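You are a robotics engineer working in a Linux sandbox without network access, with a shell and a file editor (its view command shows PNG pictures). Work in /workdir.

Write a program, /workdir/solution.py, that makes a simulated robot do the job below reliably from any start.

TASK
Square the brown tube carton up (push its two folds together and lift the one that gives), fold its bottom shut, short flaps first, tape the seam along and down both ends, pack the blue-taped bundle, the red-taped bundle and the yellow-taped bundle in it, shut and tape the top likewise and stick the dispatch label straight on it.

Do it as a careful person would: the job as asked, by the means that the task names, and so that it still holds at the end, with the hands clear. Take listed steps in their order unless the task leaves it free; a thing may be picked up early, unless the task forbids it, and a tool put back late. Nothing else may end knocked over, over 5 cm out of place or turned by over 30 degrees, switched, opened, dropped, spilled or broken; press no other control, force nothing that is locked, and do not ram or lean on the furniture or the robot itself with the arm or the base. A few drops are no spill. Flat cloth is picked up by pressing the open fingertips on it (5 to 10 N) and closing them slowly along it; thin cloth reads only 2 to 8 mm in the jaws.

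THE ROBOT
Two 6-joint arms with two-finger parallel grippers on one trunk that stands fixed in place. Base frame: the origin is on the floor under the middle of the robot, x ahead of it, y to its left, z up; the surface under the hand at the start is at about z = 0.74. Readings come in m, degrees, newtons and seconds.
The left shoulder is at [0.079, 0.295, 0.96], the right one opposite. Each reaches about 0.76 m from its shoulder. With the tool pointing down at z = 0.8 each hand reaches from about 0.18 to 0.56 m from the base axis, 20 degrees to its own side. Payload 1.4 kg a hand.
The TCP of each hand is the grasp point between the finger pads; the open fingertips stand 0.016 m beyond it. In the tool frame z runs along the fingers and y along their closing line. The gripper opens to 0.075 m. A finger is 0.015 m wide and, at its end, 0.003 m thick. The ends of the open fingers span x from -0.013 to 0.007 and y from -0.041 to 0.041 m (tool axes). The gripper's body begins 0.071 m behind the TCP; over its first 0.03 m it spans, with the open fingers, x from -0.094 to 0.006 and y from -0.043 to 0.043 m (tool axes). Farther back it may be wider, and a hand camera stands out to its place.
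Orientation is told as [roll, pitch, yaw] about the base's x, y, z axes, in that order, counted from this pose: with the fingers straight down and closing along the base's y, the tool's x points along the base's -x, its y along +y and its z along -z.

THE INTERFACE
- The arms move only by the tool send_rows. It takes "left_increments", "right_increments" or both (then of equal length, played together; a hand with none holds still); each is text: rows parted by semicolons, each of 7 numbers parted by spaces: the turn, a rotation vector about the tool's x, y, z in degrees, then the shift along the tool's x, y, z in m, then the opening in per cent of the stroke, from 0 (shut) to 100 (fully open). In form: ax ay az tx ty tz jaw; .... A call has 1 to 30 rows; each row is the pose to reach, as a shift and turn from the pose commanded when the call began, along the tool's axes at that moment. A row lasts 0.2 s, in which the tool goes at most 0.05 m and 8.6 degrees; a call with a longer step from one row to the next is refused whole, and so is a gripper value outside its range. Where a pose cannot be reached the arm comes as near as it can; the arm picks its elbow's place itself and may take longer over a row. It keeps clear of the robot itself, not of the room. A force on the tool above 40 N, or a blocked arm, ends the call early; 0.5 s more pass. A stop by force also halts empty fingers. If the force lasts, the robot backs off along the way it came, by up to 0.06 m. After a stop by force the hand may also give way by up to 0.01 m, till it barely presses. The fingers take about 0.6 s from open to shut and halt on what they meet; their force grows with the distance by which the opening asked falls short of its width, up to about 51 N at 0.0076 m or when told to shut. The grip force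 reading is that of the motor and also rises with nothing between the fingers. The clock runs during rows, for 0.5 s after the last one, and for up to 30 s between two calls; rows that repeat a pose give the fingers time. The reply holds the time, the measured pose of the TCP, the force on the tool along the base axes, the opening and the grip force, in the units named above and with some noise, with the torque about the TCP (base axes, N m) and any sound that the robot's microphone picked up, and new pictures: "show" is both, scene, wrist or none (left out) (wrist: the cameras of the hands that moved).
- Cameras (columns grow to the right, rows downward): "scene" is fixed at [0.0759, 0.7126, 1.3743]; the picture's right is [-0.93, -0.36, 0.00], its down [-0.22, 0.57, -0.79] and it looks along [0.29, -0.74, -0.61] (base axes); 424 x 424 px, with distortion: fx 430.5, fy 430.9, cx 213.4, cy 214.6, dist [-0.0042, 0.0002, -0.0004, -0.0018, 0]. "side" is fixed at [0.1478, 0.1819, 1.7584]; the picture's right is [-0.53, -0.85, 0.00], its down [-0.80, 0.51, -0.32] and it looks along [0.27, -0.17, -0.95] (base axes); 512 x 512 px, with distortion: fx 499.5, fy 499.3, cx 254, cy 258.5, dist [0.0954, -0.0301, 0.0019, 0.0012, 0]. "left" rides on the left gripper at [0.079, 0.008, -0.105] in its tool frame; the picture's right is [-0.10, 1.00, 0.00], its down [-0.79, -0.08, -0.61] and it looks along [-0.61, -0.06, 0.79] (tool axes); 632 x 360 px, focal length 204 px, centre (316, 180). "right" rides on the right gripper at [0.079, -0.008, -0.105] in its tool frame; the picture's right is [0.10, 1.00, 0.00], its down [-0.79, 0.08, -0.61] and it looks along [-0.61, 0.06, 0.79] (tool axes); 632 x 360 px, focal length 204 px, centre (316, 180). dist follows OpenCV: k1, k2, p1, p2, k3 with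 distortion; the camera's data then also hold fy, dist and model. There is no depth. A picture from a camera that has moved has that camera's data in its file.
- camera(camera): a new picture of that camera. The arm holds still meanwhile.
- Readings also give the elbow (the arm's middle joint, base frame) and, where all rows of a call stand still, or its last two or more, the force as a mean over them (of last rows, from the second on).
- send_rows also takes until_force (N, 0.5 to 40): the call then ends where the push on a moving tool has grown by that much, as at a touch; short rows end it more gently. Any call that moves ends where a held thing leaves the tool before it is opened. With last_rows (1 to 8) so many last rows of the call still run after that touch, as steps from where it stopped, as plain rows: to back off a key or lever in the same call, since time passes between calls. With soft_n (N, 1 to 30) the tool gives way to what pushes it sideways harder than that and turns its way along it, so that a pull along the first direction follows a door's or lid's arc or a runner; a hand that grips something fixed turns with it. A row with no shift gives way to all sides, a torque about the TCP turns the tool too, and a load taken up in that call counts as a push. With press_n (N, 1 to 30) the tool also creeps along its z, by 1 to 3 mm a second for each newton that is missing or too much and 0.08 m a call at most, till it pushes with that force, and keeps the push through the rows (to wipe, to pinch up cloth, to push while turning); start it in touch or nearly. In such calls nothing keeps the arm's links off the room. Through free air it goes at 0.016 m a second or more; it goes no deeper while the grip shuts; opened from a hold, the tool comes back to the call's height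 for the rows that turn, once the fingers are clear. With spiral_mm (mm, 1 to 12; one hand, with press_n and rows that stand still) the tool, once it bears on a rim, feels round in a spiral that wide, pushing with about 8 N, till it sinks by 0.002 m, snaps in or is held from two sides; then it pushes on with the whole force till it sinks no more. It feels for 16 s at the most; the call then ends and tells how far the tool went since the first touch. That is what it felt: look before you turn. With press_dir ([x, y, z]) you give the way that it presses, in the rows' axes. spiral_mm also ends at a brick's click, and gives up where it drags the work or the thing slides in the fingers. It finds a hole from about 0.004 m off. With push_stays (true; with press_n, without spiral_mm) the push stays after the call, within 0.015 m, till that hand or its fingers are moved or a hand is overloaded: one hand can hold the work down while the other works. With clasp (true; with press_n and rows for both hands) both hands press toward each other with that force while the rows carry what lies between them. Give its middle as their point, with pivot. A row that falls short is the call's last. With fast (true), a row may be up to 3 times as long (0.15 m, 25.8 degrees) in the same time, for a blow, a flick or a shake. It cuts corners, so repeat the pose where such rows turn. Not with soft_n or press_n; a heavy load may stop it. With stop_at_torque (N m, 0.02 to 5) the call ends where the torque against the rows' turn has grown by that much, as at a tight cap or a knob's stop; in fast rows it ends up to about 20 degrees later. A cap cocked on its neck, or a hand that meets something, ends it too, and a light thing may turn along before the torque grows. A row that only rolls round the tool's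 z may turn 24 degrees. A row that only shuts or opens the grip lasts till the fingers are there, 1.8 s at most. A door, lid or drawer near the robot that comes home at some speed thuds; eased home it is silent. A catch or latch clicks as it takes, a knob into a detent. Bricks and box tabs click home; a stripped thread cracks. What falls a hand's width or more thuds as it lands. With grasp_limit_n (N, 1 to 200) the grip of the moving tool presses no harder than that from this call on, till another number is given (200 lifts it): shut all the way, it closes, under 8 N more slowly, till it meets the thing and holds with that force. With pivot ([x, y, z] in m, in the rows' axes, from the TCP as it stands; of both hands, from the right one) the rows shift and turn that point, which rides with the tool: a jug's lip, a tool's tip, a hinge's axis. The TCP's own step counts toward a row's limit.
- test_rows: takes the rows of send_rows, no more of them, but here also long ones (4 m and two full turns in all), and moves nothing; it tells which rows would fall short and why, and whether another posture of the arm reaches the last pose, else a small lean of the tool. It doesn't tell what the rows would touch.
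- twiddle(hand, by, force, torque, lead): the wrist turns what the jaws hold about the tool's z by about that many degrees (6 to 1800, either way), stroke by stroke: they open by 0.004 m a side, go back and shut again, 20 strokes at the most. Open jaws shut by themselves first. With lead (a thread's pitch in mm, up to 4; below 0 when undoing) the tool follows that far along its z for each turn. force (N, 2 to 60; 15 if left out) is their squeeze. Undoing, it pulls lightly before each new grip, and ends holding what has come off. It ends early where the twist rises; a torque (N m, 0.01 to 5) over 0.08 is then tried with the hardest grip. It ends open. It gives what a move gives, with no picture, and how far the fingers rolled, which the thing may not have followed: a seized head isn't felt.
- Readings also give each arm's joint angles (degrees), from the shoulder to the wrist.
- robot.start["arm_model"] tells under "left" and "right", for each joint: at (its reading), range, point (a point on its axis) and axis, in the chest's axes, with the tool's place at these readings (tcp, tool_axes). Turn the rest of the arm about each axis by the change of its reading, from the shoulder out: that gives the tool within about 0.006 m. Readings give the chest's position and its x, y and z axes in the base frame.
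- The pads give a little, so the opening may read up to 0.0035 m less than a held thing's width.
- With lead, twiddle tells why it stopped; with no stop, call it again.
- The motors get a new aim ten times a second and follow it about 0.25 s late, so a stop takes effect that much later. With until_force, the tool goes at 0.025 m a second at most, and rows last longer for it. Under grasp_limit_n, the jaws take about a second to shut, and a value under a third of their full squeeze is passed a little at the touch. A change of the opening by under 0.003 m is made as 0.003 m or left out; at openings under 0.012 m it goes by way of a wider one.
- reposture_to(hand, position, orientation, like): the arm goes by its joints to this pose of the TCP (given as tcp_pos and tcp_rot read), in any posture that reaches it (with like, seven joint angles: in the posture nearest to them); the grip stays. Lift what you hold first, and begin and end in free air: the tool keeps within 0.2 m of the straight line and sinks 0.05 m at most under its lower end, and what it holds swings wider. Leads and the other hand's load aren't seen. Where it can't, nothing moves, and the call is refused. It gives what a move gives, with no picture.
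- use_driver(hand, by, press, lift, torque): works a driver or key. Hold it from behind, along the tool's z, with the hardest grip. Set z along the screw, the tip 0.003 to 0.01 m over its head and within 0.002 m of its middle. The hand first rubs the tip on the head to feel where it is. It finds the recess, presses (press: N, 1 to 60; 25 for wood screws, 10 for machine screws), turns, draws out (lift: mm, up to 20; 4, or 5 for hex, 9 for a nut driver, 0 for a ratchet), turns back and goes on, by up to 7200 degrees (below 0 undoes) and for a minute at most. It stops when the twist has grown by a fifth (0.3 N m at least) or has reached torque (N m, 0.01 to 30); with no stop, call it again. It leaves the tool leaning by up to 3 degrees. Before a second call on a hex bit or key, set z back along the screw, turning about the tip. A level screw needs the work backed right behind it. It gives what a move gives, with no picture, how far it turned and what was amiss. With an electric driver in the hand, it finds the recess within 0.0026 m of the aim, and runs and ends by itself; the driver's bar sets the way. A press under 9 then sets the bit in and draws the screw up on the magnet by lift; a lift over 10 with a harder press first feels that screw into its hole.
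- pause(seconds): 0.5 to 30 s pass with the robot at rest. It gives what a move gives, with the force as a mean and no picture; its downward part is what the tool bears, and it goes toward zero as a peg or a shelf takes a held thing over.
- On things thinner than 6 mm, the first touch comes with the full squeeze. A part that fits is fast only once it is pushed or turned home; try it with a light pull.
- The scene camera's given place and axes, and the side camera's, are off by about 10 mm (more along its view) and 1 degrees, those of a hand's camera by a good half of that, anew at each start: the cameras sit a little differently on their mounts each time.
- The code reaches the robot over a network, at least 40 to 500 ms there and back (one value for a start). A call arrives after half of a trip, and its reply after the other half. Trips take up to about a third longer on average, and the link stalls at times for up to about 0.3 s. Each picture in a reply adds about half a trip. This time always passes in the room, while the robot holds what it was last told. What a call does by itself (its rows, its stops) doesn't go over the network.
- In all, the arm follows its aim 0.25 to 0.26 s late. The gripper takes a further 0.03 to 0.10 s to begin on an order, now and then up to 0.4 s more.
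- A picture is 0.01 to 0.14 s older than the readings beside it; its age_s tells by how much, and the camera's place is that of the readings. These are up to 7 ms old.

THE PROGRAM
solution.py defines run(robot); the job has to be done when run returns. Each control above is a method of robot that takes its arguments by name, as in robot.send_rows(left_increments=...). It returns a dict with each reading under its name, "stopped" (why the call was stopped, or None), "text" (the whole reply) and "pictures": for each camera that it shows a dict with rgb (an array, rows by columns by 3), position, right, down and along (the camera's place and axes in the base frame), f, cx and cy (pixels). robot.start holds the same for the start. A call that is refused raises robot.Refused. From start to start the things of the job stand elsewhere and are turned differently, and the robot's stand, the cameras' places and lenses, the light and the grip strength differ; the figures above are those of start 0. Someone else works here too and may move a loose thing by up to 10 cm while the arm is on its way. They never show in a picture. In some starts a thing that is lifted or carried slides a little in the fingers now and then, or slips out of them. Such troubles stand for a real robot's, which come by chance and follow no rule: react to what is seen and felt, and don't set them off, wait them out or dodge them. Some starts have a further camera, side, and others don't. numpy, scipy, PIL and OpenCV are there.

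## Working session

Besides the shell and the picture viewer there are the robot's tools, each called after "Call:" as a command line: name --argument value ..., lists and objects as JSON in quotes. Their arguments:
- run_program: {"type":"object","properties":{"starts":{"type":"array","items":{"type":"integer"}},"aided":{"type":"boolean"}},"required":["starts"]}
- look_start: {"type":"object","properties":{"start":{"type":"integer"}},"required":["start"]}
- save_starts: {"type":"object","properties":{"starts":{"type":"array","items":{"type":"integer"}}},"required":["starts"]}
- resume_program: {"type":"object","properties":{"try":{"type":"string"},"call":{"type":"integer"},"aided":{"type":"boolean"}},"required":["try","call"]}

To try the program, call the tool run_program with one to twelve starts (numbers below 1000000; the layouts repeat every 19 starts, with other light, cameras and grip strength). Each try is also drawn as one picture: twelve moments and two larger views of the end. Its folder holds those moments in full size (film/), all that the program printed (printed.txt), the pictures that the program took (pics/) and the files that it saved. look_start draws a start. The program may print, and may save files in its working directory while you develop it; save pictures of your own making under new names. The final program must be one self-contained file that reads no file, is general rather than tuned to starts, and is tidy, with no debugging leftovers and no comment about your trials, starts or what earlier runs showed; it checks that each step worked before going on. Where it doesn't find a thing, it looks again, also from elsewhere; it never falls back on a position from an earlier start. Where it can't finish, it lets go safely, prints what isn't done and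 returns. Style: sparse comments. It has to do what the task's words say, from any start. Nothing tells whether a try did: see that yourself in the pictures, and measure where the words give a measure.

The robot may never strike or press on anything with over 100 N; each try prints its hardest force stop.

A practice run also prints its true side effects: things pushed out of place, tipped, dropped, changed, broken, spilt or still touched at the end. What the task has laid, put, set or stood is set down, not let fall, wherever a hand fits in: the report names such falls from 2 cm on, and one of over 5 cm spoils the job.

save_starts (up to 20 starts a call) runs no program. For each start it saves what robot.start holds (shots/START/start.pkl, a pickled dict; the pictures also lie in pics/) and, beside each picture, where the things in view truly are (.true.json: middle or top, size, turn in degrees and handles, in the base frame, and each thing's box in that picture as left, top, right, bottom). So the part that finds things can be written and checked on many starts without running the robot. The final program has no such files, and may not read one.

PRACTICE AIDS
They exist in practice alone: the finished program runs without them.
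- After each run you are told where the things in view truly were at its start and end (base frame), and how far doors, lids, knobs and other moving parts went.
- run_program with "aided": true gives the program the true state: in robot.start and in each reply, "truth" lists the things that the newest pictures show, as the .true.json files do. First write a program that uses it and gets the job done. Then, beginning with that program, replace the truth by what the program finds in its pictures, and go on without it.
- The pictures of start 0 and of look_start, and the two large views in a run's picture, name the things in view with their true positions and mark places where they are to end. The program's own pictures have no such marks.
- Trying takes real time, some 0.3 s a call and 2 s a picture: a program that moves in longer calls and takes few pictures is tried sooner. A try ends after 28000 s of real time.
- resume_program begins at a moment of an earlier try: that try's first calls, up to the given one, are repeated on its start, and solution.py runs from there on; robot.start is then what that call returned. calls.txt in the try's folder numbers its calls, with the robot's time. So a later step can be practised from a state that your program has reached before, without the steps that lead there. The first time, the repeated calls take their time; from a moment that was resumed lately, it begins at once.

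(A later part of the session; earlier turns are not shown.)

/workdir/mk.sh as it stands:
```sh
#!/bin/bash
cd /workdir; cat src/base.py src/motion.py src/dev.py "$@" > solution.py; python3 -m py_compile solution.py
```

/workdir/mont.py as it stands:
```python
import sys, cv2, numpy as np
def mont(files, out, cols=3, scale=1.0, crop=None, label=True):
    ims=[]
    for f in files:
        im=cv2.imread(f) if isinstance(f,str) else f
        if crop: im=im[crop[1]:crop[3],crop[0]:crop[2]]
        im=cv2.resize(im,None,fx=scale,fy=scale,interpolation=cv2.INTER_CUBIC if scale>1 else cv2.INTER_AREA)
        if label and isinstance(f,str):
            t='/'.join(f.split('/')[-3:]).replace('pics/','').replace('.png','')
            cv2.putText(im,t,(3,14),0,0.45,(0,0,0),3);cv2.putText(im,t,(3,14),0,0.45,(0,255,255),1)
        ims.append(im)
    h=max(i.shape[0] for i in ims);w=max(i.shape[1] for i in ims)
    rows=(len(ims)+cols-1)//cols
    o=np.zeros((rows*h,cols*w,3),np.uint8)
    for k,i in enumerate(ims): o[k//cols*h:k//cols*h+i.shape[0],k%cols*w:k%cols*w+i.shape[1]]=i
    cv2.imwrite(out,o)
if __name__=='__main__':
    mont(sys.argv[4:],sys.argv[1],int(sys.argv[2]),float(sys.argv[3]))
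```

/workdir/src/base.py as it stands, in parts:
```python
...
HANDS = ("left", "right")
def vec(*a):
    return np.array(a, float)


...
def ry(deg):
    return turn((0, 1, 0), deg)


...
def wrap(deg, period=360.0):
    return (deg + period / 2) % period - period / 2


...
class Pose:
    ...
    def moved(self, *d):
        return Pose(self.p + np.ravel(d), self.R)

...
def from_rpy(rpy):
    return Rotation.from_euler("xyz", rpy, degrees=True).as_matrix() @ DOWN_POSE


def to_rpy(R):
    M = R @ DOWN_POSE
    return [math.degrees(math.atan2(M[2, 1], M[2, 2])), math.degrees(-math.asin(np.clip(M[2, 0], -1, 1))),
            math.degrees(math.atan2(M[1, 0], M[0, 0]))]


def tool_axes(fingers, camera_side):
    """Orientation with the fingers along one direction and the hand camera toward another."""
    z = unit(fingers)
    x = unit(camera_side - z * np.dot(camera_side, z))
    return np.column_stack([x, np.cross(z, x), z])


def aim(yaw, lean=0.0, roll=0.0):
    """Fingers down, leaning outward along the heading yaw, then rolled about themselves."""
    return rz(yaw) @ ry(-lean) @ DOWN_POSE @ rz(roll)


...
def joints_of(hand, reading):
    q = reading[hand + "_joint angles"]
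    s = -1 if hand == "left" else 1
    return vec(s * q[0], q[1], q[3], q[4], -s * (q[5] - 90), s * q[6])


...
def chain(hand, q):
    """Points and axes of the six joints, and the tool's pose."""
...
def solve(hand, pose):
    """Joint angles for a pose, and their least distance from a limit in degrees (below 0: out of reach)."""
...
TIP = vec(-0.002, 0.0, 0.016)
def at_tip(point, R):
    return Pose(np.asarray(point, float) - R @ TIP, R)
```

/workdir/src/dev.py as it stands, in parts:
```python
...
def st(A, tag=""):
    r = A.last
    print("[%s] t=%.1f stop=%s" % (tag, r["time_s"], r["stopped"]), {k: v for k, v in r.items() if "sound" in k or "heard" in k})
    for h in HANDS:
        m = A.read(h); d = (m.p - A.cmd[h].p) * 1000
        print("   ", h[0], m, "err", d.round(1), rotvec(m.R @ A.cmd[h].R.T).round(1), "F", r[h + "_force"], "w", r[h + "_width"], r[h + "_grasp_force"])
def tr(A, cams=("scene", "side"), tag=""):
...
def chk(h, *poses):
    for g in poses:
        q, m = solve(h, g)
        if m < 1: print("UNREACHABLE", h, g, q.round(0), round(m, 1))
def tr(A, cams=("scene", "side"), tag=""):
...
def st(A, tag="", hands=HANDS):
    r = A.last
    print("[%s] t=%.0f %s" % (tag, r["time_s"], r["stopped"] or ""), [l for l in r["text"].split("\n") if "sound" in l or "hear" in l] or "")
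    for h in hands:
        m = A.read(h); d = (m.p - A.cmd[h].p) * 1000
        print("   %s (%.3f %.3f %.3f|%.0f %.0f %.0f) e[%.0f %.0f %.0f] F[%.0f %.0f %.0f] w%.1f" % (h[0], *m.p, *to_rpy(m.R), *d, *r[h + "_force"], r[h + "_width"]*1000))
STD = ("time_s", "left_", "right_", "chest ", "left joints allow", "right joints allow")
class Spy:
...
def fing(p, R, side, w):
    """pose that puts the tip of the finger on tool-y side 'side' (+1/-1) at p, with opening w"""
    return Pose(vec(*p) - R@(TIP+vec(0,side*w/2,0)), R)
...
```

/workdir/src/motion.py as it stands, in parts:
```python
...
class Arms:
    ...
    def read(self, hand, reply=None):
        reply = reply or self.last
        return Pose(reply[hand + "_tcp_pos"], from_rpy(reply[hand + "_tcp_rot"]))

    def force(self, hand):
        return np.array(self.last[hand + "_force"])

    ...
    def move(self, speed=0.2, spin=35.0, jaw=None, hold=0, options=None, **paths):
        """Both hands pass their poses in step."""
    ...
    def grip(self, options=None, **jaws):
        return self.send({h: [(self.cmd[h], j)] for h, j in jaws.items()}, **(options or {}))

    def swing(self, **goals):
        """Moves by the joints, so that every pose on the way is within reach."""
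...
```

Call:
run_program --starts '[5]' --aided true

```text
start 5: the program ran to its end; ended at 28 s after 23 calls; force stops 0; side effects: tube carton left bottom is still touched; tube carton right bottom is still touched; picture: runs/020_start5/film.png
truly, at the start (base frame, m): brown tube carton middle [0.46, -0.09, 0.742], turned -90.0 degrees; blue-taped bundle middle [0.435, 0.068, 0.758], turned 86.0 degrees; brown tube carton inside top [0.415, -0.09, 0.823], turned -90.0 degrees; red-taped bundle middle [0.426, 0.141, 0.758], turned -94.0 degrees; yellow-taped bundle middle [0.574, 0.281, 0.758], turned -51.0 degrees; dispatch label middle [0.685, -0.3, 0.815], turned -90.0 degrees; brown tube carton front bottom flap middle [0.369, -0.09, 0.742], turned to 0.0 degrees (shut 90.0, open 0.0); brown tube carton left bottom flap middle [0.373, -0.05, 0.748], turned to 0.0 degrees (shut 90.0, open 0.0); brown tube carton back bottom flap middle [0.369, -0.25, 0.751], turned to 0.0 degrees (shut 90.0, open 0.0); brown tube carton left wall middle [0.46, -0.05, 0.748], turned to 2.0 degrees (shut 90.0, open 0.0); brown tube carton back wall middle [0.46, -0.25, 0.751], turned to 178.0 degrees (shut 90.0, open 0.0); brown tube carton front top flap middle [0.551, -0.09, 0.742], turned to 0.0 degrees (shut 90.0, open 0.0); brown tube carton left top flap middle [0.547, -0.05, 0.748], turned to 0.0 degrees (shut 90.0, open 0.0); brown tube carton back top flap middle [0.551, -0.25, 0.751], turned to 0.0 degrees (shut 90.0, open 0.0); leaflet middle [0.0, 0.799, 0.873], turned 0.0 degrees
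truly, at the end (base frame, m): brown tube carton middle [0.49, -0.086, 0.761], turned -88.0 degrees; blue-taped bundle middle [0.435, 0.068, 0.758], turned 86.0 degrees; brown tube carton inside top [0.449, -0.078, 0.844], turned -88.0 degrees; red-taped bundle middle [0.426, 0.141, 0.758], turned -94.0 degrees; yellow-taped bundle middle [0.574, 0.281, 0.758], turned -51.0 degrees; dispatch label middle [0.685, -0.3, 0.815], turned -90.0 degrees; brown tube carton front bottom flap middle [0.399, -0.09, 0.759], turned to -8.8 degrees (shut 90.0, open 0.0); brown tube carton left bottom flap middle [0.402, -0.049, 0.761], turned to 8.8 degrees (shut 90.0, open 0.0); brown tube carton right bottom flap middle [0.412, -0.286, 0.795], turned to 7.4 degrees (shut 90.0, open 0.0); brown tube carton back bottom flap middle [0.406, -0.246, 0.797], turned to -7.4 degrees (shut 90.0, open 0.0); brown tube carton left wall middle [0.489, -0.045, 0.763], turned to 2.0 degrees (shut 90.0, open 0.0); brown tube carton back wall middle [0.497, -0.243, 0.788], turned to 178.0 degrees (shut 90.0, open 0.0); blue tape gun middle [0.493, -0.498, 0.769], turned 5.0 degrees; brown tube carton front top flap middle [0.581, -0.082, 0.756], turned to 0.3 degrees (shut 90.0, open 0.0); brown tube carton left top flap middle [0.576, -0.042, 0.759], turned to 0.0 degrees (shut 90.0, open 0.0); brown tube carton back top flap middle [0.588, -0.24, 0.783], turned to 0.0 degrees (shut 90.0, open 0.0)
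truly, parts that move: brown tube carton front bottom flap turns from 90 (shut) to 0 (open) degrees: 0 at the start, -8.8 to 0 on the way, -8.8 at the end; brown tube carton left bottom flap turns from 90 (shut) to 0 (open) degrees: 0 at the start, 0 to 8.9 on the way, 8.8 at the end; brown tube carton back bottom flap turns from 90 (shut) to 0 (open) degrees: 0 at the start, -7.4 to 0 on the way, -7.4 at the end; brown tube carton left wall turns from 90 (shut) to 0 (open) degrees: 2 at the start, 2 to 2 on the way, 2 at the end; brown tube carton back wall turns from 90 (shut) to 0 (open) degrees: 178 at the start, 178 to 178 on the way, 178 at the end; brown tube carton front top flap turns from 90 (shut) to 0 (open) degrees: 0 at the start, 0 to 0.3 on the way, 0.3 at the end; brown tube carton left top flap turns from 90 (shut) to 0 (open) degrees: 0 at the start, 0 to 0 on the way, 0 at the end; brown tube carton back top flap turns from 90 (shut) to 0 (open) degrees: 0 at the start, 0 to 0 on the way, 0 at the end
   <1 send_rows> right hand out of reach, approached as far as the arm can: row 18 (row 18: joint 4 at its end (1 is at the shoulder); short by 0.017 m and 4.0 degrees)
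[down] t=9  
   l (0.315 -0.090 0.756|6 6 -140) e[1 -1 6] F[-1 1 2] w0.0
   r (0.354 -0.387 0.765|53 1 -0) e[-4 2 5] F[-2 2 3] w30.4
[up] t=12  
   l (0.316 -0.090 0.762|5 7 -140) e[1 -1 -2] F[0 -2 0] w0.0
[in] t=14  
   l (0.341 -0.091 0.767|6 6 -140) e[-2 -1 5] F[0 -3 1] w0.0
[press] t=16  
   l (0.352 -0.099 0.763|9 10 -139) e[9 -9 51] F[-6 5 16] w0.0
   T  ([0.481, -0.099, 0.742], -91.0, 0) [0.437, -0.098, 0.823] kb=0 kt=0 kw=178 fb=-0 ft=0 lb=1 lt=0 lw=2
height over table 0.006700000000000039
[under] t=19  
   r (0.360 -0.367 0.765|51 -1 -2) e[2 -18 4] F[1 -9 3] w30.4
[6] t=20  
   l (0.352 -0.099 0.763|9 10 -139) e[9 -9 51] F[-4 3 16] w0.0
   r (0.360 -0.366 0.765|50 -2 -1) e[2 -18 -11] F[4 -11 -4] w30.7
   T  ([0.481, -0.098, 0.742], -91.0, 0) [0.437, -0.098, 0.824] kb=-2 kw=178 fb=-1 ft=0 lb=1 lt=0 lw=2 rb=2 rw=2
[15] t=22  
   l (0.355 -0.099 0.764|9 10 -139) e[12 -9 51] F[-4 4 14] w0.0
   r (0.366 -0.364 0.774|49 -4 1) e[8 -20 -23] F[4 -6 -5] w31.0
   T  ([0.483, -0.096, 0.745], -90.0, 2) [0.441, -0.096, 0.828] kb=-5 kt=0 kw=178 fb=-5 ft=0 lb=5 lt=0 lw=2 rb=5
[30] t=25  
   l (0.358 -0.098 0.769|10 12 -139) e[15 -8 56] F[-5 4 18] w0.0
   r (0.375 -0.360 0.798|46 -7 2) e[17 -29 -32] F[7 -11 -8] w31.4
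   T  ([0.486, -0.092, 0.753], -89.0, 4) [0.445, -0.088, 0.837] kb=-7 kt=0 kw=178 fb=-8 ft=0 lb=8 lt=0 lw=2 rb=7
[45] t=28  
   l (0.361 -0.094 0.775|10 13 -139) e[18 -4 63] F[-7 5 20] w0.0
   r (0.383 -0.351 0.822|44 -10 2) e[25 -42 -36] F[4 -11 -7] w31.4
   T  ([0.49, -0.086, 0.761], -88.0, 7) [0.449, -0.078, 0.844] kb=-7 kt=0 kw=178 fb=-9 ft=0 lb=9 lt=0 lw=2 rb=7
```

```bash
cd /workdir
cat > fitk.py <<'E'
from tl import *
def jac(h,q):
    P,Ax,T=chain(h,q); return np.vstack([np.cross(Ax,T.p-P).T,Ax.T])
for f in sys.argv[1:]:
  for r in pickle.load(open(f,'rb')):
    for h in HANDS:
        qc,m=solve(h,Pose(*r['cmd'][h])); q,_=solve(h,Pose(r[h+'_tcp_pos'],from_rpy(r[h+'_tcp_rot'])))
        tau=jac(h,q).T@np.r_[r[h+'_force'],r[h+'_moment']]
        print(h[0],(q-qc).round(1),tau.round(2),(tau/np.radians(q-qc)).round(0), (joints_of(h,r)-q).round(1) if 0 else '')
E
python3 fitk.py runs/020_start5/log.pkl
```

```text
l [0. 0. 0. 0. 0. 0.] [ 0.24  0.68  1.64  1.31 -0.05 -0.29] [ inf  inf  inf  inf -inf -inf] 
r [0. 0. 0. 0. 0. 0.] [ 0.08  0.17  0.55  0.34 -0.15  0.03] [ inf  inf  inf  inf -inf  inf] 
l [-0.1 -0.1  0.2 -0.5  0.2  0.2] [-0.41  0.06 -0.14 -0.16 -0.16 -0.01] [288. -58. -33.  20. -52.  -3.] 
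r [ 0.1  0.3 -0.2  0.3  0.  -0.1] [ 0.18 -0.08  0.09  0.17  0.01  0.04] [192. -18. -22.  33.  10. -31.] 
l [ 0.1 -0.3  0.1 -0.3  0.3  0. ] [ 0.29  0.62  2.2   1.75  0.09 -0.36] [  283.  -123.  1105.  -339.    17. -1562.] 
r [-0.1 -0.3  0.9 -0.3 -0.3  0.2] [ 0.75  0.66  1.69  1.05 -0.17  0.1 ] [-825. -114.  105. -237.   31.   26.] 
l [-0.1 -0.9  0.2  0.2  0.4  0.1] [-0.38 -0.85 -0.15  0.23 -0.07 -0.05] [198.  56. -39.  63. -10. -58.] 
r [-0.  -1.   1.1  0.4 -0.3  0.2] [ 0.32 -0.46  0.52  0.74  0.09  0.06] [-785.   26.   26.  114.  -19.   16.] 
l [-0.1  0.2  0.6 -0.6  0.3  0.1] [ 0.07  0.03  0.16  0.14  0.06 -0.04] [-67.  11.  16. -13.  10. -16.] 
r [-0.  -1.1  1.2  0.4 -0.3  0.2] [ 0.11 -0.71  0.13  0.53  0.06  0.04] [-266.   38.    6.   78.  -13.   10.] 
l [-0.1  0.3  0.2 -0.5  0.4  0.1] [ 0.1   0.69  0.95  0.56 -0.06 -0.14] [-51. 148. 217. -68.  -9. -84.] 
r [-0.  -0.9  1.   0.6 -0.2  0.2] [ 0.58 -0.37  0.75  0.89  0.1   0.11] [-1728.    22.    43.    89.   -23.    29.] 
l [-0.1  0.5 -0.2 -0.2  0.4  0.1] [-0.34 -0.64 -0.85 -0.49 -0.05  0.09] [249. -79. 207. 156.  -7.  40.] 
r [-0.  -0.9  1.   0.6 -0.2  0.2] [ 0.31 -0.47  0.46  0.69  0.12  0.05] [-926.   29.   26.   70.  -28.   14.] 
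l [-0.4 -0.7  0.4  0.1  0.4  0. ] [-0.72 -0.73 -0.96 -0.56 -0.13  0.03] [  96.   59. -150. -373.  -17.  122.] 
r [-0.  -0.9  1.   0.6 -0.2  0.2] [ 0.31 -0.07  0.64  0.61 -0.03  0.05] [-908.    4.   36.   62.    7.   13.] 
l [-0.9 -5.2 -1.1  3.6  4.2 -0.4] [-0.91 -6.02 -1.52  1.34  0.72 -0.24] [59. 66. 83. 21. 10. 39.] 
r [-0.  -0.9  1.   0.5 -0.2  0.2] [ 0.39 -0.16  0.63  0.7   0.04  0.14] [-609.   10.   36.   79.  -11.   52.] 
l [-0.9 -5.2 -1.1  3.6  4.3 -0.4] [-1.65 -6.11 -2.02  0.92  0.57 -0.13] [105.  68. 108.  14.   8.  20.] 
r [-2.2 -1.2 -0.7 -0.1 -1.3 -0. ] [-2.78 -1.98 -2.09 -0.57 -0.55 -0.14] [ 71.  97. 167. 573.  23. 175.] 
l [-0.9 -5.2 -1.1  3.7  4.3 -0.4] [-0.81 -6.48 -2.2   0.88  0.81 -0.13] [ 52.  72. 115.  14.  11.  22.] 
r [-1.9  0.5 -0.6 -2.6 -2.2 -0.4] [-3.27 -0.72 -2.8  -1.95 -0.93 -0.31] [100. -83. 261.  43.  25.  47.] 
l [-0.8 -5.  -1.4  3.7  4.8 -0.4] [-0.36 -5.61 -1.63  1.04  0.89 -0.17] [25. 64. 69. 16. 11. 27.] 
r [-1.5  1.3 -0.4 -5.7 -2.6 -0.9] [-1.56  0.54 -1.46 -1.53 -0.55 -0.19] [ 61.  24. 189.  15.  12.  12.] 
l [-0.9 -5.5 -1.1  3.6  6.3 -0.5] [-0.88 -7.33 -2.47  0.97  1.   -0.23] [ 56.  76. 126.  15.   9.  29.] 
r [-1.7  1.6 -0.9 -8.6 -3.6 -2. ] [-3.19  0.72 -2.86 -2.92 -1.24 -0.53] [106.  25. 179.  19.  19.  15.] 
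l [-0.9 -6.  -1.2  4.4  8.1 -0.5] [-1.25 -8.19 -2.69  1.17  1.3  -0.19] [ 80.  78. 133.  15.   9.  21.] 
r [ -2.7   1.4  -1.2 -10.9  -5.5  -2.6] [-3.36  0.8  -1.96 -2.24 -1.4  -0.48] [71. 32. 92. 12. 15. 10.] /workdir/fitk.py:9: RuntimeWarning: divide by zero encountered in divide
  print(h[0],(q-qc).round(1),tau.round(2),(tau/np.radians(q-qc)).round(0), (joints_of(h,r)-q).round(1) if 0 else '')
```

```bash
cd /workdir; cat > exp/e7.py <<'E'

def run(robot):
    robot = Spy(robot); A = Arms(robot)
    for P in (dict(left=Pose((0.32,0.10,0.87),aim(-60,10)), right=Pose((0.45,-0.25,0.9),aim(0,20))), dict(left=Pose((0.30,0.30,0.95),aim(0,0)), right=Pose((0.45,-0.05,0.95),aim(60,50)))):
        A.swing(**P); q0 = {h: solve(h,P[h])[0] for h in HANDS}
        for s in (-2,0,2,2,1.7,1.4,1.1,0.8,0.5,0.2,-0.5,-2,-1.5,-1,-0.5,0,0,0):
            A.move(**{h: chain(h,q0[h]+s)[2] for h in HANDS})
            print(s, *[(solve(h,A.read(h))[0]-q0[h]-s).round(2) for h in HANDS])
        A.last = robot.pause(seconds=5); print('p', *[(solve(h,A.read(h))[0]-q0[h]-s).round(2) for h in HANDS])
E
./mk.sh exp/e7.py
```

```text
(no output)
```

Call:
run_program --starts '[5]'

```text
start 5: the program ran to its end; ended at 51 s after 40 calls; force stops 0; side effects: none; picture: runs/021_start5/film.png
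truly, at the start (base frame, m): brown tube carton middle [0.46, -0.09, 0.742], turned -90.0 degrees; blue-taped bundle middle [0.435, 0.068, 0.758], turned 86.0 degrees; brown tube carton inside top [0.415, -0.09, 0.823], turned -90.0 degrees; red-taped bundle middle [0.426, 0.141, 0.758], turned -94.0 degrees; yellow-taped bundle middle [0.574, 0.281, 0.758], turned -51.0 degrees; dispatch label middle [0.685, -0.3, 0.815], turned -90.0 degrees; brown tube carton front bottom flap middle [0.369, -0.09, 0.742], turned to 0.0 degrees (shut 90.0, open 0.0); brown tube carton left bottom flap middle [0.373, -0.05, 0.748], turned to 0.0 degrees (shut 90.0, open 0.0); brown tube carton back bottom flap middle [0.369, -0.25, 0.751], turned to 0.0 degrees (shut 90.0, open 0.0); brown tube carton left wall middle [0.46, -0.05, 0.748], turned to 2.0 degrees (shut 90.0, open 0.0); brown tube carton back wall middle [0.46, -0.25, 0.751], turned to 178.0 degrees (shut 90.0, open 0.0); brown tube carton front top flap middle [0.551, -0.09, 0.742], turned to 0.0 degrees (shut 90.0, open 0.0); brown tube carton left top flap middle [0.547, -0.05, 0.748], turned to 0.0 degrees (shut 90.0, open 0.0); brown tube carton back top flap middle [0.551, -0.25, 0.751], turned to 0.0 degrees (shut 90.0, open 0.0); leaflet middle [0.0, 0.799, 0.873], turned 0.0 degrees
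truly, at the end (base frame, m): brown tube carton middle [0.46, -0.09, 0.742], turned -90.0 degrees; blue-taped bundle middle [0.435, 0.068, 0.758], turned 86.0 degrees; brown tube carton inside top [0.415, -0.09, 0.823], turned -90.0 degrees; red-taped bundle middle [0.426, 0.141, 0.758], turned -94.0 degrees; yellow-taped bundle middle [0.574, 0.281, 0.758], turned -51.0 degrees; dispatch label middle [0.685, -0.3, 0.815], turned -90.0 degrees; brown tube carton left wall middle [0.46, -0.05, 0.748], turned to 2.0 degrees (shut 90.0, open 0.0); brown tube carton left bottom flap middle [0.373, -0.05, 0.748], turned to 0.0 degrees (shut 90.0, open 0.0); brown tube carton left top flap middle [0.547, -0.05, 0.748], turned to 0.0 degrees (shut 90.0, open 0.0); brown tube carton front bottom flap middle [0.369, -0.09, 0.742], turned to 0.0 degrees (shut 90.0, open 0.0); brown tube carton front top flap middle [0.551, -0.09, 0.742], turned to 0.0 degrees (shut 90.0, open 0.0); brown tube carton back wall middle [0.46, -0.25, 0.751], turned to 178.0 degrees (shut 90.0, open 0.0); brown tube carton back bottom flap middle [0.369, -0.25, 0.751], turned to 0.0 degrees (shut 90.0, open 0.0); brown tube carton back top flap middle [0.551, -0.25, 0.751], turned to 0.0 degrees (shut 90.0, open 0.0); ball bearing middle [0.145, 0.48, 0.744], turned 180.0 degrees; ball bearing middle [0.145, 0.55, 0.744], turned 180.0 degrees
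truly, parts that move: brown tube carton front bottom flap turns from 90 (shut) to 0 (open) degrees: 0 at the start, 0 to 0 on the way, 0 at the end; brown tube carton left bottom flap turns from 90 (shut) to 0 (open) degrees: 0 at the start, 0 to 0 on the way, 0 at the end; brown tube carton back bottom flap turns from 90 (shut) to 0 (open) degrees: 0 at the start, 0 to 0 on the way, 0 at the end; brown tube carton left wall turns from 90 (shut) to 0 (open) degrees: 2 at the start, 2 to 2 on the way, 2 at the end; brown tube carton back wall turns from 90 (shut) to 0 (open) degrees: 178 at the start, 178 to 178 on the way, 178 at the end; brown tube carton front top flap turns from 90 (shut) to 0 (open) degrees: 0 at the start, 0 to 0 on the way, 0 at the end; brown tube carton left top flap turns from 90 (shut) to 0 (open) degrees: 0 at the start, 0 to 0 on the way, 0 at the end; brown tube carton back top flap turns from 90 (shut) to 0 (open) degrees: 0 at the start, 0 to 0 on the way, 0 at the end
 [ 0.31 -0.14  0.2   0.25  0.16  0.34]
1.1 [ 0.39  0.49 -0.03 -0.19 -0.04  0.07] [ 0.38  0.16  0.47 -0.08  0.21  0.39]
0.8 [ 0.27  0.6  -0.19  0.25  0.19  0.13] [ 0.08  0.23  0.26  0.16  0.5  -0.02]
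0.5 [0.22 0.58 0.02 0.16 0.32 0.04] [0.3  0.41 0.23 0.3  0.07 0.36]
0.2 [ 0.19  0.47 -0.05  0.17  0.34  0.06] [ 0.19  0.13  0.26 -0.22  0.1   0.11]
-0.5 [0.06 0.47 0.19 0.23 0.4  0.32] [ 0.35  0.41  0.26  0.09 -0.04  0.33]
-2 [ 0.1   0.58 -0.02  0.1   0.23 -0.07] [ 0.23  0.45 -0.1   0.46  0.43  0.32]
-1.5 [-0.18 -0.   -0.21 -0.15 -0.09 -0.22] [-0.11 -0.18  0.06 -0.27 -0.01 -0.02]
-1 [-0.07 -0.38 -0.03 -0.27 -0.3  -0.13] [-0.17 -0.41  0.15 -0.25 -0.07 -0.25]
-0.5 [-0.15 -0.24 -0.02 -0.08 -0.32 -0.07] [-0.22 -0.33  0.04 -0.36 -0.07 -0.09]
0 [-0.19 -0.55  0.23 -0.21 -0.04 -0.32] [-0.22 -0.31 -0.14 -0.16 -0.03 -0.14]
0 [-0.23 -0.55  0.26 -0.14  0.   -0.35] [-0.26 -0.33 -0.08 -0.11  0.09 -0.18]
0 [-0.23 -0.55  0.26 -0.14  0.   -0.35] [-0.25 -0.32 -0.08 -0.11  0.09 -0.16]
p [-0.2  -0.57  0.31 -0.17 -0.   -0.32] [-0.24 -0.43  0.15 -0.24  0.08 -0.15]
-2 [0.09 0.31 0.16 0.17 0.38 0.1 ] [0.19 0.23 0.42 0.23 0.24 0.23]
0 [-0.11 -0.54 -0.03 -0.24 -0.3  -0.11] [-0.16 -0.58  0.04  0.06 -0.24 -0.21]
2 [-0.13 -0.71 -0.02  0.09 -0.34 -0.34] [-0.25 -0.29 -0.25 -0.16 -0.09 -0.33]
2 [-0.17 -0.69 -0.03  0.07 -0.35 -0.38] [-0.12 -0.28 -0.32 -0.05 -0.16 -0.11]
1.7 [-0.1  -0.28  0.22  0.21  0.05 -0.11] [-0.04  0.07 -0.17  0.35  0.12  0.11]
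1.4 [0.11 0.02 0.21 0.43 0.13 0.11] [ 0.31  0.27  0.21  0.17 -0.01  0.29]
1.1 [0.18 0.07 0.38 0.31 0.3  0.28] [0.19 0.35 0.25 0.17 0.25 0.3 ]
0.8 [0.24 0.31 0.15 0.32 0.47 0.43] [ 0.37  0.22 -0.06 -0.06 -0.15  0.45]
0.5 [0.26 0.04 0.48 0.17 0.22 0.06] [ 0.12  0.52 -0.09  0.32  0.01  0.15]
0.2 [0.21 0.12 0.32 0.36 0.41 0.01] [ 0.25  0.43 -0.13  0.42  0.07  0.25]
-0.5 [0.43 0.04 0.18 0.28 0.1  0.33] [0.24 0.36 0.01 0.26 0.24 0.01]
-2 [ 0.53 -0.25  0.7   0.19 -0.05  0.34] [-0.12  0.1   0.58 -0.18  0.53  0.14]
-1.5 [ 0.26 -0.63  0.15 -0.17 -0.28  0.16] [-0.26 -0.3   0.04 -0.12  0.12 -0.1 ]
-1 [-0.16 -0.61  0.23 -0.14 -0.13 -0.16] [-0.2  -0.38  0.12  0.02 -0.12 -0.17]
-0.5 [-0.18 -0.2  -0.07  0.06 -0.08 -0.28] [-0.16 -0.3   0.19  0.01 -0.21 -0.17]
0 [-0.21 -0.38 -0.   -0.22 -0.1  -0.31] [-0.25 -0.55  0.28 -0.34 -0.25 -0.02]
0 [-0.17 -0.4   0.02 -0.22 -0.2  -0.27] [-0.25 -0.55  0.29 -0.33 -0.19 -0.1 ]
0 [-0.17 -0.4   0.02 -0.22 -0.2  -0.27] [-0.22 -0.57  0.34 -0.38 -0.27 -0.  ]
p [-0.23 -0.32 -0.02 -0.16 -0.1  -0.33] [-0.21 -0.5   0.24 -0.22 -0.23 -0.06]
```

```bash
cd /workdir
cat >> src/base.py <<'E'


STIFFNESS = np.radians([80, 80, 80, 11, 10, 10])
LAG = vec(0.2, 0.42, 0.1, 0.15, 0.17, 0.18)
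JITTER = vec(0.25, 0.45, 0.3, 0.3, 0.3, 0.3)


def levers(hand, q, point):
    """Joint torques for a unit force along each base axis at a point of the tool."""
    points, axes, pose = chain(hand, q)
    return np.cross(axes, pose @ point - points)


def pushing(hand, pose, force, point=TIP):
    """The command under which the soft arm stands at this pose while it pushes with this force."""
    q = solve(hand, pose)[0]
    return chain(hand, q + levers(hand, q, point) @ np.asarray(force, float) / STIFFNESS)[2]
E
cat >> src/motion.py <<'E'

    def felt(self, hand, point=TIP):
        """The force with which that point of the tool pushes, from how far the joints give."""
        q = solve(hand, self.read(hand))[0]
        give = (solve(hand, self.cmd[hand])[0] - q) / JITTER
        return np.linalg.lstsq(levers(hand, q, point) / (STIFFNESS * JITTER)[:, None], give, rcond=None)[0]

    def exact(self, hand, pose, tolerance=0.001, tries=3, speed=0.05):
        """Brings the tool to a pose in free air, making up for the joints' friction."""
        goal = solve(hand, pose)[0]
        for _ in range(tries):
            todo = goal - solve(hand, self.read(hand))[0]
            self.move(speed=speed, **{hand: chain(hand, goal + LAG * np.tanh(todo / 0.15))[2]})
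            if (np.abs(self.read(hand).p - pose.p) < tolerance).all():
                return True
        return False
E
python3 - <<'E'
s=open('/workdir/src/dev.py').read()
s=s.replace('''F[%.0f %.0f %.0f] w%.1f" % (h[0], *m.p, *to_rpy(m.R), *d, *r[h + "_force"],''','''push[%.1f %.1f %.1f] w%.1f" % (h[0], *m.p, *to_rpy(m.R), *d, *A.felt(h),''')
open('/workdir/src/dev.py','w').write(s)
E
cat > exp/e5.py <<'E'

def run(robot):
    robot = Spy(robot); A = Arms(robot)
    RL = ry(-8)@aim(-140)
    L = at_tip((0.318,-0.095,0.74), RL)
    RR = tool_axes((0,1,-0.75),(-1,0,0))
    side = 1 if RR[2,1] < 0 else -1
    R0 = fing((0.355,-0.39,0.738), RR, side, 0.03)
    A.swing(left=L.moved(0,0,0.12), right=R0.moved(0,0,0.07)); A.grip(left=0,right=40)
    A.move(left=L.moved(0,0,0.015), right=R0.moved(0,0,0.02), speed=0.1)
    A.move(left=pushing('left',L,(0,0,-2.5)), right=R0, speed=0.03); st(A,'down')
    z = A.read('left').p[2]
    g = Pose((L.p[0],L.p[1],z+0.0058), RL)
    for dx in (0,0.008,0.015,0.022):
        A.exact('left', g.moved(dx,0,0), tolerance=vec(0.004,0.004,0.0012)); print(dx, A.read('left').p-g.p, A.felt('left'))
    g = Pose(A.read('left').p, RL).moved(0,0,-0.003)
    A.move(left=pushing('left',g,(0.5,0,-14)), speed=0.04); st(A,'press',['left']); tr(A, ('left',))
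    print('height over table', A.read('left').p[2]-z)
    x = 0.355 + max(0, A.read('left').p[0]-0.337)
    B = vec(x,-0.21,0.743)
    def arc(a, r=0.15, n=5, l=3):
        c, s = math.cos(math.radians(a)), math.sin(math.radians(a))
        return pushing('right', fing(B + vec(0,-r*c, r*s-0.003), RR, side, 0.03), (0,n*c+l*s,l*c-n*s))
    A.move(right=arc(0,l=-1), speed=0.03); st(A,'under',['right'])
    for aa in ((2,4,6),(10,15),(20,25,30),(35,40,45)):
        A.move(right=[arc(a) for a in aa], speed=0.03); st(A,str(aa[-1])); tr(A, ('right','scene'))
E
./mk.sh exp/e5.py
```

```text
(no output)
```

Call:
run_program --starts '[5]' --aided true

```text
start 5: the program ran to its end; ended at 32 s after 26 calls; force stops 0; side effects: tube carton right bottom is still touched; tube carton front bottom is still touched; tube carton back bottom is still touched; picture: runs/022_start5/film.png
truly, at the start (base frame, m): brown tube carton middle [0.46, -0.09, 0.742], turned -90.0 degrees; blue-taped bundle middle [0.435, 0.068, 0.758], turned 86.0 degrees; brown tube carton inside top [0.415, -0.09, 0.823], turned -90.0 degrees; red-taped bundle middle [0.426, 0.141, 0.758], turned -94.0 degrees; yellow-taped bundle middle [0.574, 0.281, 0.758], turned -51.0 degrees; dispatch label middle [0.685, -0.3, 0.815], turned -90.0 degrees; brown tube carton front bottom flap middle [0.369, -0.09, 0.742], turned to 0.0 degrees (shut 90.0, open 0.0); brown tube carton left bottom flap middle [0.373, -0.05, 0.748], turned to 0.0 degrees (shut 90.0, open 0.0); brown tube carton back bottom flap middle [0.369, -0.25, 0.751], turned to 0.0 degrees (shut 90.0, open 0.0); brown tube carton left wall middle [0.46, -0.05, 0.748], turned to 2.0 degrees (shut 90.0, open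 0.0); brown tube carton back wall middle [0.46, -0.25, 0.751], turned to 178.0 degrees (shut 90.0, open 0.0); brown tube carton front top flap middle [0.551, -0.09, 0.742], turned to 0.0 degrees (shut 90.0, open 0.0); brown tube carton left top flap middle [0.547, -0.05, 0.748], turned to 0.0 degrees (shut 90.0, open 0.0); brown tube carton back top flap middle [0.551, -0.25, 0.751], turned to 0.0 degrees (shut 90.0, open 0.0); leaflet middle [0.0, 0.799, 0.873], turned 0.0 degrees
truly, at the end (base frame, m): brown tube carton middle [0.475, -0.088, 0.748], turned -92.0 degrees; blue-taped bundle middle [0.435, 0.068, 0.758], turned 86.0 degrees; brown tube carton inside top [0.43, -0.085, 0.83], turned -92.0 degrees; red-taped bundle middle [0.426, 0.141, 0.758], turned -94.0 degrees; yellow-taped bundle middle [0.574, 0.281, 0.758], turned -51.0 degrees; dispatch label middle [0.685, -0.3, 0.815], turned -90.0 degrees; brown tube carton front bottom flap middle [0.384, -0.086, 0.746], turned to -2.7 degrees (shut 90.0, open 0.0); brown tube carton right bottom flap middle [0.382, -0.275, 0.793], turned to 2.9 degrees (shut 90.0, open 0.0); brown tube carton left bottom flap middle [0.389, -0.034, 0.789], turned to 1.1 degrees (shut 90.0, open 0.0); brown tube carton back bottom flap middle [0.38, -0.224, 0.833], turned to -1.2 degrees (shut 90.0, open 0.0); brown tube carton right wall middle [0.47, -0.278, 0.791], turned to 29.0 degrees (shut 90.0, open 0.0); brown tube carton left wall middle [0.476, -0.036, 0.789], turned to 29.0 degrees (shut 90.0, open 0.0); brown tube carton back wall middle [0.471, -0.226, 0.832], turned to 151.0 degrees (shut 90.0, open 0.0); brown tube carton back top flap middle [0.562, -0.228, 0.832], turned to 0.0 degrees (shut 90.0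, open 0.0); brown tube carton front top flap middle [0.566, -0.091, 0.748], turned to 0.8 degrees (shut 90.0, open 0.0); brown tube carton left top flap middle [0.564, -0.039, 0.789], turned to 0.0 degrees (shut 90.0, open 0.0)
truly, parts that move: brown tube carton front bottom flap turns from 90 (shut) to 0 (open) degrees: 0 at the start, -4.2 to 0 on the way, -2.7 at the end; brown tube carton left bottom flap turns from 90 (shut) to 0 (open) degrees: 0 at the start, 0 to 1.1 on the way, 1.1 at the end; brown tube carton back bottom flap turns from 90 (shut) to 0 (open) degrees: 0 at the start, -1.5 to 0 on the way, -1.2 at the end; brown tube carton left wall turns from 90 (shut) to 0 (open) degrees: 2 at the start, 2 to 29 on the way, 29 at the end; brown tube carton back wall turns from 90 (shut) to 0 (open) degrees: 178 at the start, 151 to 178 on the way, 151 at the end; brown tube carton front top flap turns from 90 (shut) to 0 (open) degrees: 0 at the start, 0 to 0.8 on the way, 0.8 at the end; brown tube carton left top flap turns from 90 (shut) to 0 (open) degrees: 0 at the start, 0 to 0 on the way, 0 at the end; brown tube carton back top flap turns from 90 (shut) to 0 (open) degrees: 0 at the start, 0 to 0 on the way, 0 at the end
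[down] t=9  
   l (0.316 -0.091 0.756|4 6 -140) e[3 -1 9] push[0.7 -0.4 -2.8] w0.0
   r (0.352 -0.393 0.765|53 0 0) e[-1 1 5] push[0.4 -0.5 0.1] w30.4
0 [ 0.0016 -0.0004  0.0003] [-0.1609 -0.2046  0.8294]
0.008 [ 0.0088  0.0002 -0.0005] [ 0.3098  0.0497 -0.9945]
0.015 [ 0.0152  0.001  -0.0018] [ 0.0494 -0.3807  0.0124]
0.022 [ 0.0205  0.0014 -0.001 ] [ 0.1032 -0.2311  0.5758]
[press] t=19  
   l (0.336 -0.092 0.756|5 6 -140) e[24 -24 46] push[0.6 0.1 -13.3] w0.0
   T  ([0.472, -0.092, 0.742], -93.0, 0) [0.427, -0.09, 0.823] kb=0 kt=0 kw=178 fb=-0 ft=0 lb=0 lt=0 lw=2
height over table -0.00019999999999997797
[under] t=22  
   r (0.354 -0.360 0.765|55 0 -1) e[4 -11 -1] push[-0.8 4.3 -2.0] w30.4
[6] t=24  
   l (0.336 -0.091 0.756|5 6 -140) e[24 -23 46] push[0.5 0.1 -13.4] w0.0
   r (0.352 -0.351 0.783|56 2 -1) e[1 -8 -12] push[-0.3 1.9 1.8] w30.4
   T  ([0.472, -0.092, 0.742], -93.0, 0) [0.427, -0.089, 0.824] kb=-0 kt=0 kw=170 fb=-0 ft=0 lb=0 lw=10 rb=1 rw=10
[15] t=26  
   l (0.336 -0.091 0.756|5 6 -140) e[24 -23 46] push[0.5 0.1 -13.3] w0.0
   r (0.352 -0.347 0.803|56 2 -1) e[1 -8 -12] push[-0.3 1.8 1.7] w30.7
   T  ([0.472, -0.092, 0.743], -93.0, 1) [0.428, -0.089, 0.825] kb=-0 kt=0 kw=163 fb=-2 ft=0 lb=0 lw=17 rb=1 rw=17
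[30] t=28  
   l (0.336 -0.091 0.756|5 6 -140) e[24 -23 46] push[0.5 0.1 -13.3] w0.0
   r (0.353 -0.338 0.828|54 -0 0) e[2 -11 -19] push[-0.6 1.8 3.6] w30.7
   T  ([0.472, -0.092, 0.745], -93.0, 1) [0.429, -0.089, 0.827] kb=-2 kt=0 kw=155 fb=-4 ft=0 lb=1 lw=25 rb=3 rw=25
[45] t=31  
   l (0.339 -0.091 0.758|5 7 -139) e[27 -23 48] push[0.2 -0.1 -14.0] w0.0
   r (0.361 -0.329 0.844|51 -3 2) e[9 -22 -29] push[-1.9 4.6 4.3] w31.0
   T  ([0.475, -0.088, 0.748], -92.0, 1) [0.43, -0.085, 0.83] kb=-1 kt=0 kw=151 fb=-3 ft=1 lb=1 lt=0 lw=29 rb=3 rw=29
```

```bash
cd /workdir; cat runs/022_start5/calls.txt | tr '\n' ';'; cat >> src/dev.py <<'E'
def restore(A, run, index):
    r = RESTORE
    for h in HANDS: A.cmd[h] = Pose(*r["cmd"][h]); A.jaw[h] = r["jaw"][h]
E
cat > rs.py <<'E'
# usage: rs.py RUN CALL  -> prints a RESTORE line with the commanded poses at that call
import pickle,sys,numpy as np
run,call=sys.argv[1],int(sys.argv[2])
t=[float(l.split()[1]) for l in open('runs/%s/calls.txt'%run) if int(l.split()[0])==call][0]
L=pickle.load(open('runs/%s/log.pkl'%run,'rb')); r=min(L,key=lambda r:abs(r['time_s']-t))
assert abs(r['time_s']-t)<0.4,(t,r['time_s'])
print('RESTORE =',repr(dict(cmd={h:(p.round(6).tolist(),R.round(7).tolist()) for h,(p,R) in r['cmd'].items()},jaw=r.get('jaw',dict(left=0,right=40)))))
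E
sed -i 's/ok=ok))/ok=ok, jaw=dict(self.jaw)))/; s/def restore(A, run, index):/def restore(A):/' src/dev.py
cat > exp/e6.py <<'E'

def run(robot):
    robot = Spy(robot); A = Arms(robot); restore(A)
    RL = ry(-8)@aim(-140)
    g = Pose(A.read('left').p, RL)
    A.move(left=[g, g.moved(-0.02,0,0.01)], speed=0.05); st(A,'unpinned'); tr(A, ('right','scene'))
    r = A.read('right')
    A.move(right=[r.moved(0,0,-0.02), r.moved(0,-0.04,-0.04)], speed=0.04); st(A,'let go'); tr(A, ('right','scene'))
    robot.pause(seconds=10); tr(A, ('right','scene'))
E
python3 rs.py 022_start5 21 > exp/r.py; ./mk.sh exp/r.py exp/e6.py
```

```text
1 4.5 s send_rows;2 5.8 s send_rows;3 7.7 s send_rows;4 9.4 s send_rows;5 10.7 s send_rows;6 11.8 s send_rows;7 12.9 s send_rows;8 13.9 s send_rows;9 14.8 s send_rows;10 15.7 s send_rows;11 16.6 s send_rows;12 19.2 s send_rows;13 19.4 s camera;14 21.8 s send_rows;15 23.8 s send_rows;16 24.0 s camera;17 24.3 s camera;18 25.9 s send_rows;19 26.2 s camera;20 26.5 s camera;21 28.5 s send_rows;22 28.8 s camera;23 29.1 s camera;24 31.1 s send_rows;25 31.3 s camera;26 31.7 s camera;
```

Call:
resume_program --try "022_start5" --call 21 --aided true

```text
start 5: the program ran to its end; ended at 47 s after 9 calls; force stops 0; side effects: none; picture: runs/023_start5/film.png
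truly, at the start (base frame, m): brown tube carton middle [0.46, -0.09, 0.742], turned -90.0 degrees; blue-taped bundle middle [0.435, 0.068, 0.758], turned 86.0 degrees; brown tube carton inside top [0.415, -0.09, 0.823], turned -90.0 degrees; red-taped bundle middle [0.426, 0.141, 0.758], turned -94.0 degrees; yellow-taped bundle middle [0.574, 0.281, 0.758], turned -51.0 degrees; dispatch label middle [0.685, -0.3, 0.815], turned -90.0 degrees; brown tube carton front bottom flap middle [0.369, -0.09, 0.742], turned to 0.0 degrees (shut 90.0, open 0.0); brown tube carton left bottom flap middle [0.373, -0.05, 0.748], turned to 0.0 degrees (shut 90.0, open 0.0); brown tube carton back bottom flap middle [0.369, -0.25, 0.751], turned to 0.0 degrees (shut 90.0, open 0.0); brown tube carton left wall middle [0.46, -0.05, 0.748], turned to 2.0 degrees (shut 90.0, open 0.0); brown tube carton back wall middle [0.46, -0.25, 0.751], turned to 178.0 degrees (shut 90.0, open 0.0); brown tube carton front top flap middle [0.551, -0.09, 0.742], turned to 0.0 degrees (shut 90.0, open 0.0); brown tube carton left top flap middle [0.547, -0.05, 0.748], turned to 0.0 degrees (shut 90.0, open 0.0); brown tube carton back top flap middle [0.551, -0.25, 0.751], turned to 0.0 degrees (shut 90.0, open 0.0); leaflet middle [0.0, 0.799, 0.873], turned 0.0 degrees
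truly, at the end (base frame, m): brown tube carton middle [0.471, -0.08, 0.742], turned -93.0 degrees; blue-taped bundle middle [0.435, 0.068, 0.758], turned 86.0 degrees; brown tube carton inside top [0.427, -0.078, 0.824], turned -93.0 degrees; red-taped bundle middle [0.426, 0.141, 0.758], turned -94.0 degrees; yellow-taped bundle middle [0.574, 0.281, 0.758], turned -51.0 degrees; dispatch label middle [0.685, -0.3, 0.815], turned -90.0 degrees; brown tube carton front bottom flap middle [0.38, -0.075, 0.742], turned to -0.5 degrees (shut 90.0, open 0.0); brown tube carton left bottom flap middle [0.386, -0.035, 0.752], turned to 0.9 degrees (shut 90.0, open 0.0); brown tube carton right bottom flap middle [0.373, -0.275, 0.75], turned to 1.3 degrees (shut 90.0, open 0.0); brown tube carton back bottom flap middle [0.371, -0.234, 0.76], turned to -1.1 degrees (shut 90.0, open 0.0); brown tube carton left wall middle [0.473, -0.04, 0.752], turned to 4.7 degrees (shut 90.0, open 0.0); brown tube carton back wall middle [0.463, -0.239, 0.759], turned to 175.3 degrees (shut 90.0, open 0.0); blue tape gun middle [0.494, -0.495, 0.769], turned 4.0 degrees; brown tube carton back top flap middle [0.554, -0.244, 0.758], turned to 0.0 degrees (shut 90.0, open 0.0); brown tube carton front top flap middle [0.562, -0.085, 0.742], turned to 0.5 degrees (shut 90.0, open 0.0); brown tube carton left top flap middle [0.561, -0.044, 0.752], turned to 0.0 degrees (shut 90.0, open 0.0)
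truly, parts that move: brown tube carton front bottom flap turns from 90 (shut) to 0 (open) degrees: 0 at the start, -4.2 to 0 on the way, -0.5 at the end; brown tube carton left bottom flap turns from 90 (shut) to 0 (open) degrees: 0 at the start, 0 to 1.1 on the way, 0.9 at the end; brown tube carton back bottom flap turns from 90 (shut) to 0 (open) degrees: 0 at the start, -1.5 to 0 on the way, -1.1 at the end; brown tube carton left wall turns from 90 (shut) to 0 (open) degrees: 2 at the start, 2 to 25.1 on the way, 4.7 at the end; brown tube carton back wall turns from 90 (shut) to 0 (open) degrees: 178 at the start, 154.9 to 178 on the way, 175.3 at the end; brown tube carton front top flap turns from 90 (shut) to 0 (open) degrees: 0 at the start, 0 to 0.6 on the way, 0.5 at the end; brown tube carton left top flap turns from 90 (shut) to 0 (open) degrees: 0 at the start, 0 to 0 on the way, 0 at the end; brown tube carton back top flap turns from 90 (shut) to 0 (open) degrees: 0 at the start, 0 to 0 on the way, 0 at the end
[unpinned] t=31  
   l (0.319 -0.089 0.764|5 7 -140) e[3 2 -2] push[-1.1 -0.1 1.2] w0.0
   r (0.349 -0.333 0.836|56 2 -0) e[-2 -6 -11] push[0.4 1.3 1.4] w30.4
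   T  ([0.469, -0.081, 0.755], -93.0, 6) [0.426, -0.07, 0.837] kb=-1 kt=0 kw=166 fb=-2 ft=1 lb=1 lw=14 rb=2 rw=14
[let go] t=34  
   l (0.319 -0.089 0.764|5 7 -140) e[3 2 -2] push[-1.0 -0.1 1.3] w0.0
   r (0.348 -0.371 0.797|56 2 -0) e[-0 1 1] push[-0.1 -1.1 1.1] w30.4
   T  ([0.471, -0.08, 0.742], -93.0, 0) [0.427, -0.078, 0.824] kb=-1 kt=0 kw=175 fb=-0 ft=0 lb=1 lt=0 lw=5 rb=1
   T  ([0.471, -0.08, 0.742], -93.0, 0) [0.427, -0.078, 0.824] kb=-1 kt=0 kw=175 fb=-0 ft=0 lb=1 lt=0 lw=5 rb=1
```

```bash
cd /workdir
cat > exp/e8.py <<'E'

def shift_bundle(A, c, yaw, to):
    R = aim(wrap(yaw+90,180))
    g = Pose((c[0],c[1],0.763), R); A.swing(left=g.moved(0,0,0.10)); A.grip(left=75)
    A.move(left=g, speed=0.1); A.grip(left=0, options=dict(grasp_limit_n=20)); 
    A.move(left=g.moved(0,0,0.08), speed=0.1); st(A,'lifted',['left'])
    p = Pose((*to,0.763), aim(0)); A.move(left=[p.moved(0,0,0.08),p], speed=0.12); A.grip(left=75); A.move(left=p.moved(0,0,0.1))

def run(robot):
    robot = Spy(robot); A = Arms(robot)
    shift_bundle(A,(0.426,0.141),-94,(0.37,0.38)); shift_bundle(A,(0.435,0.068),86,(0.37,0.31))
    RL = ry(-8)@aim(-140)
    L = at_tip((0.318,-0.095,0.74), RL)
    RR = tool_axes((0,1,-0.75),(-1,0,0))
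    side = 1 if RR[2,1] < 0 else -1
    R0 = fing((0.355,-0.39,0.738), RR, side, 0.075)
    A.swing(left=L.moved(0,0,0.12), right=R0.moved(0,0,0.05)); A.grip(left=0,right=100, options=dict(grasp_limit_n=200))
    A.move(left=L.moved(0,0,0.015), right=R0.moved(0,0,0.02), speed=0.1)
    A.move(left=pushing('left',L,(0,0,-2.5)), right=R0, speed=0.03); st(A,'down')
    z = A.read('left').p[2]
    g = Pose((L.p[0],L.p[1],z+0.0058), RL)
    for dx in (0,0.008,0.015,0.022):
        A.exact('left', g.moved(dx,0,0), tolerance=vec(0.004,0.004,0.0012))
    g = Pose(A.read('left').p, RL).moved(0,0,-0.003)
    A.move(left=pushing('left',g,(0.3,0,-3)), speed=0.04); print('height over table', A.read('left').p[2]-z)
    A.move(left=pushing('left',g,(0.5,0,-12)), speed=0.04); st(A,'press',['left']); tr(A, ('left',))
    x = 0.355 + max(0, A.read('left').p[0]-0.337)
    B = vec(x,-0.21,0.743)
    F = TIP+vec(0,side*0.0375,0)
    def arc(a, r=0.15, n=5, l=2):
        c, s = math.cos(math.radians(a)), math.sin(math.radians(a))
        return pushing('right', fing(B + vec(0,-r*c, r*s-0.003), RR, side, 0.075), (0,n*c+l*s,l*c-n*s), F)
    A.move(right=arc(0,l=-1), speed=0.03); st(A,'under',['right'])
    A.move(right=[arc(a) for a in (2,4,6,10,15,20,24)], speed=0.03); st(A,'24',['right']); tr(A, ('right','scene'))
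    A.move(right=arc(25,r=0.125,n=3), speed=0.03); st(A,'deeper',['right']); tr(A, ('right','scene'))
    g = Pose(A.read('left').p, RL)
    A.move(left=[g, g.moved(-0.02,0,0.01)], speed=0.05); st(A,'unpinned'); tr(A, ('right','scene'))
    RL = tool_axes((0,-1,-1),(-1,0,0))
    L = at_tip((x,0.06,0.741), RL); chk('left',L)
    A.move(left=[g.moved(-0.03,0.12,0.02), L.moved(0,0.02,0.04), L], speed=0.1); st(A,'at A'); tr(A, ('right','scene'))
E
./mk.sh exp/e8.py
```

```text
(no output)
```

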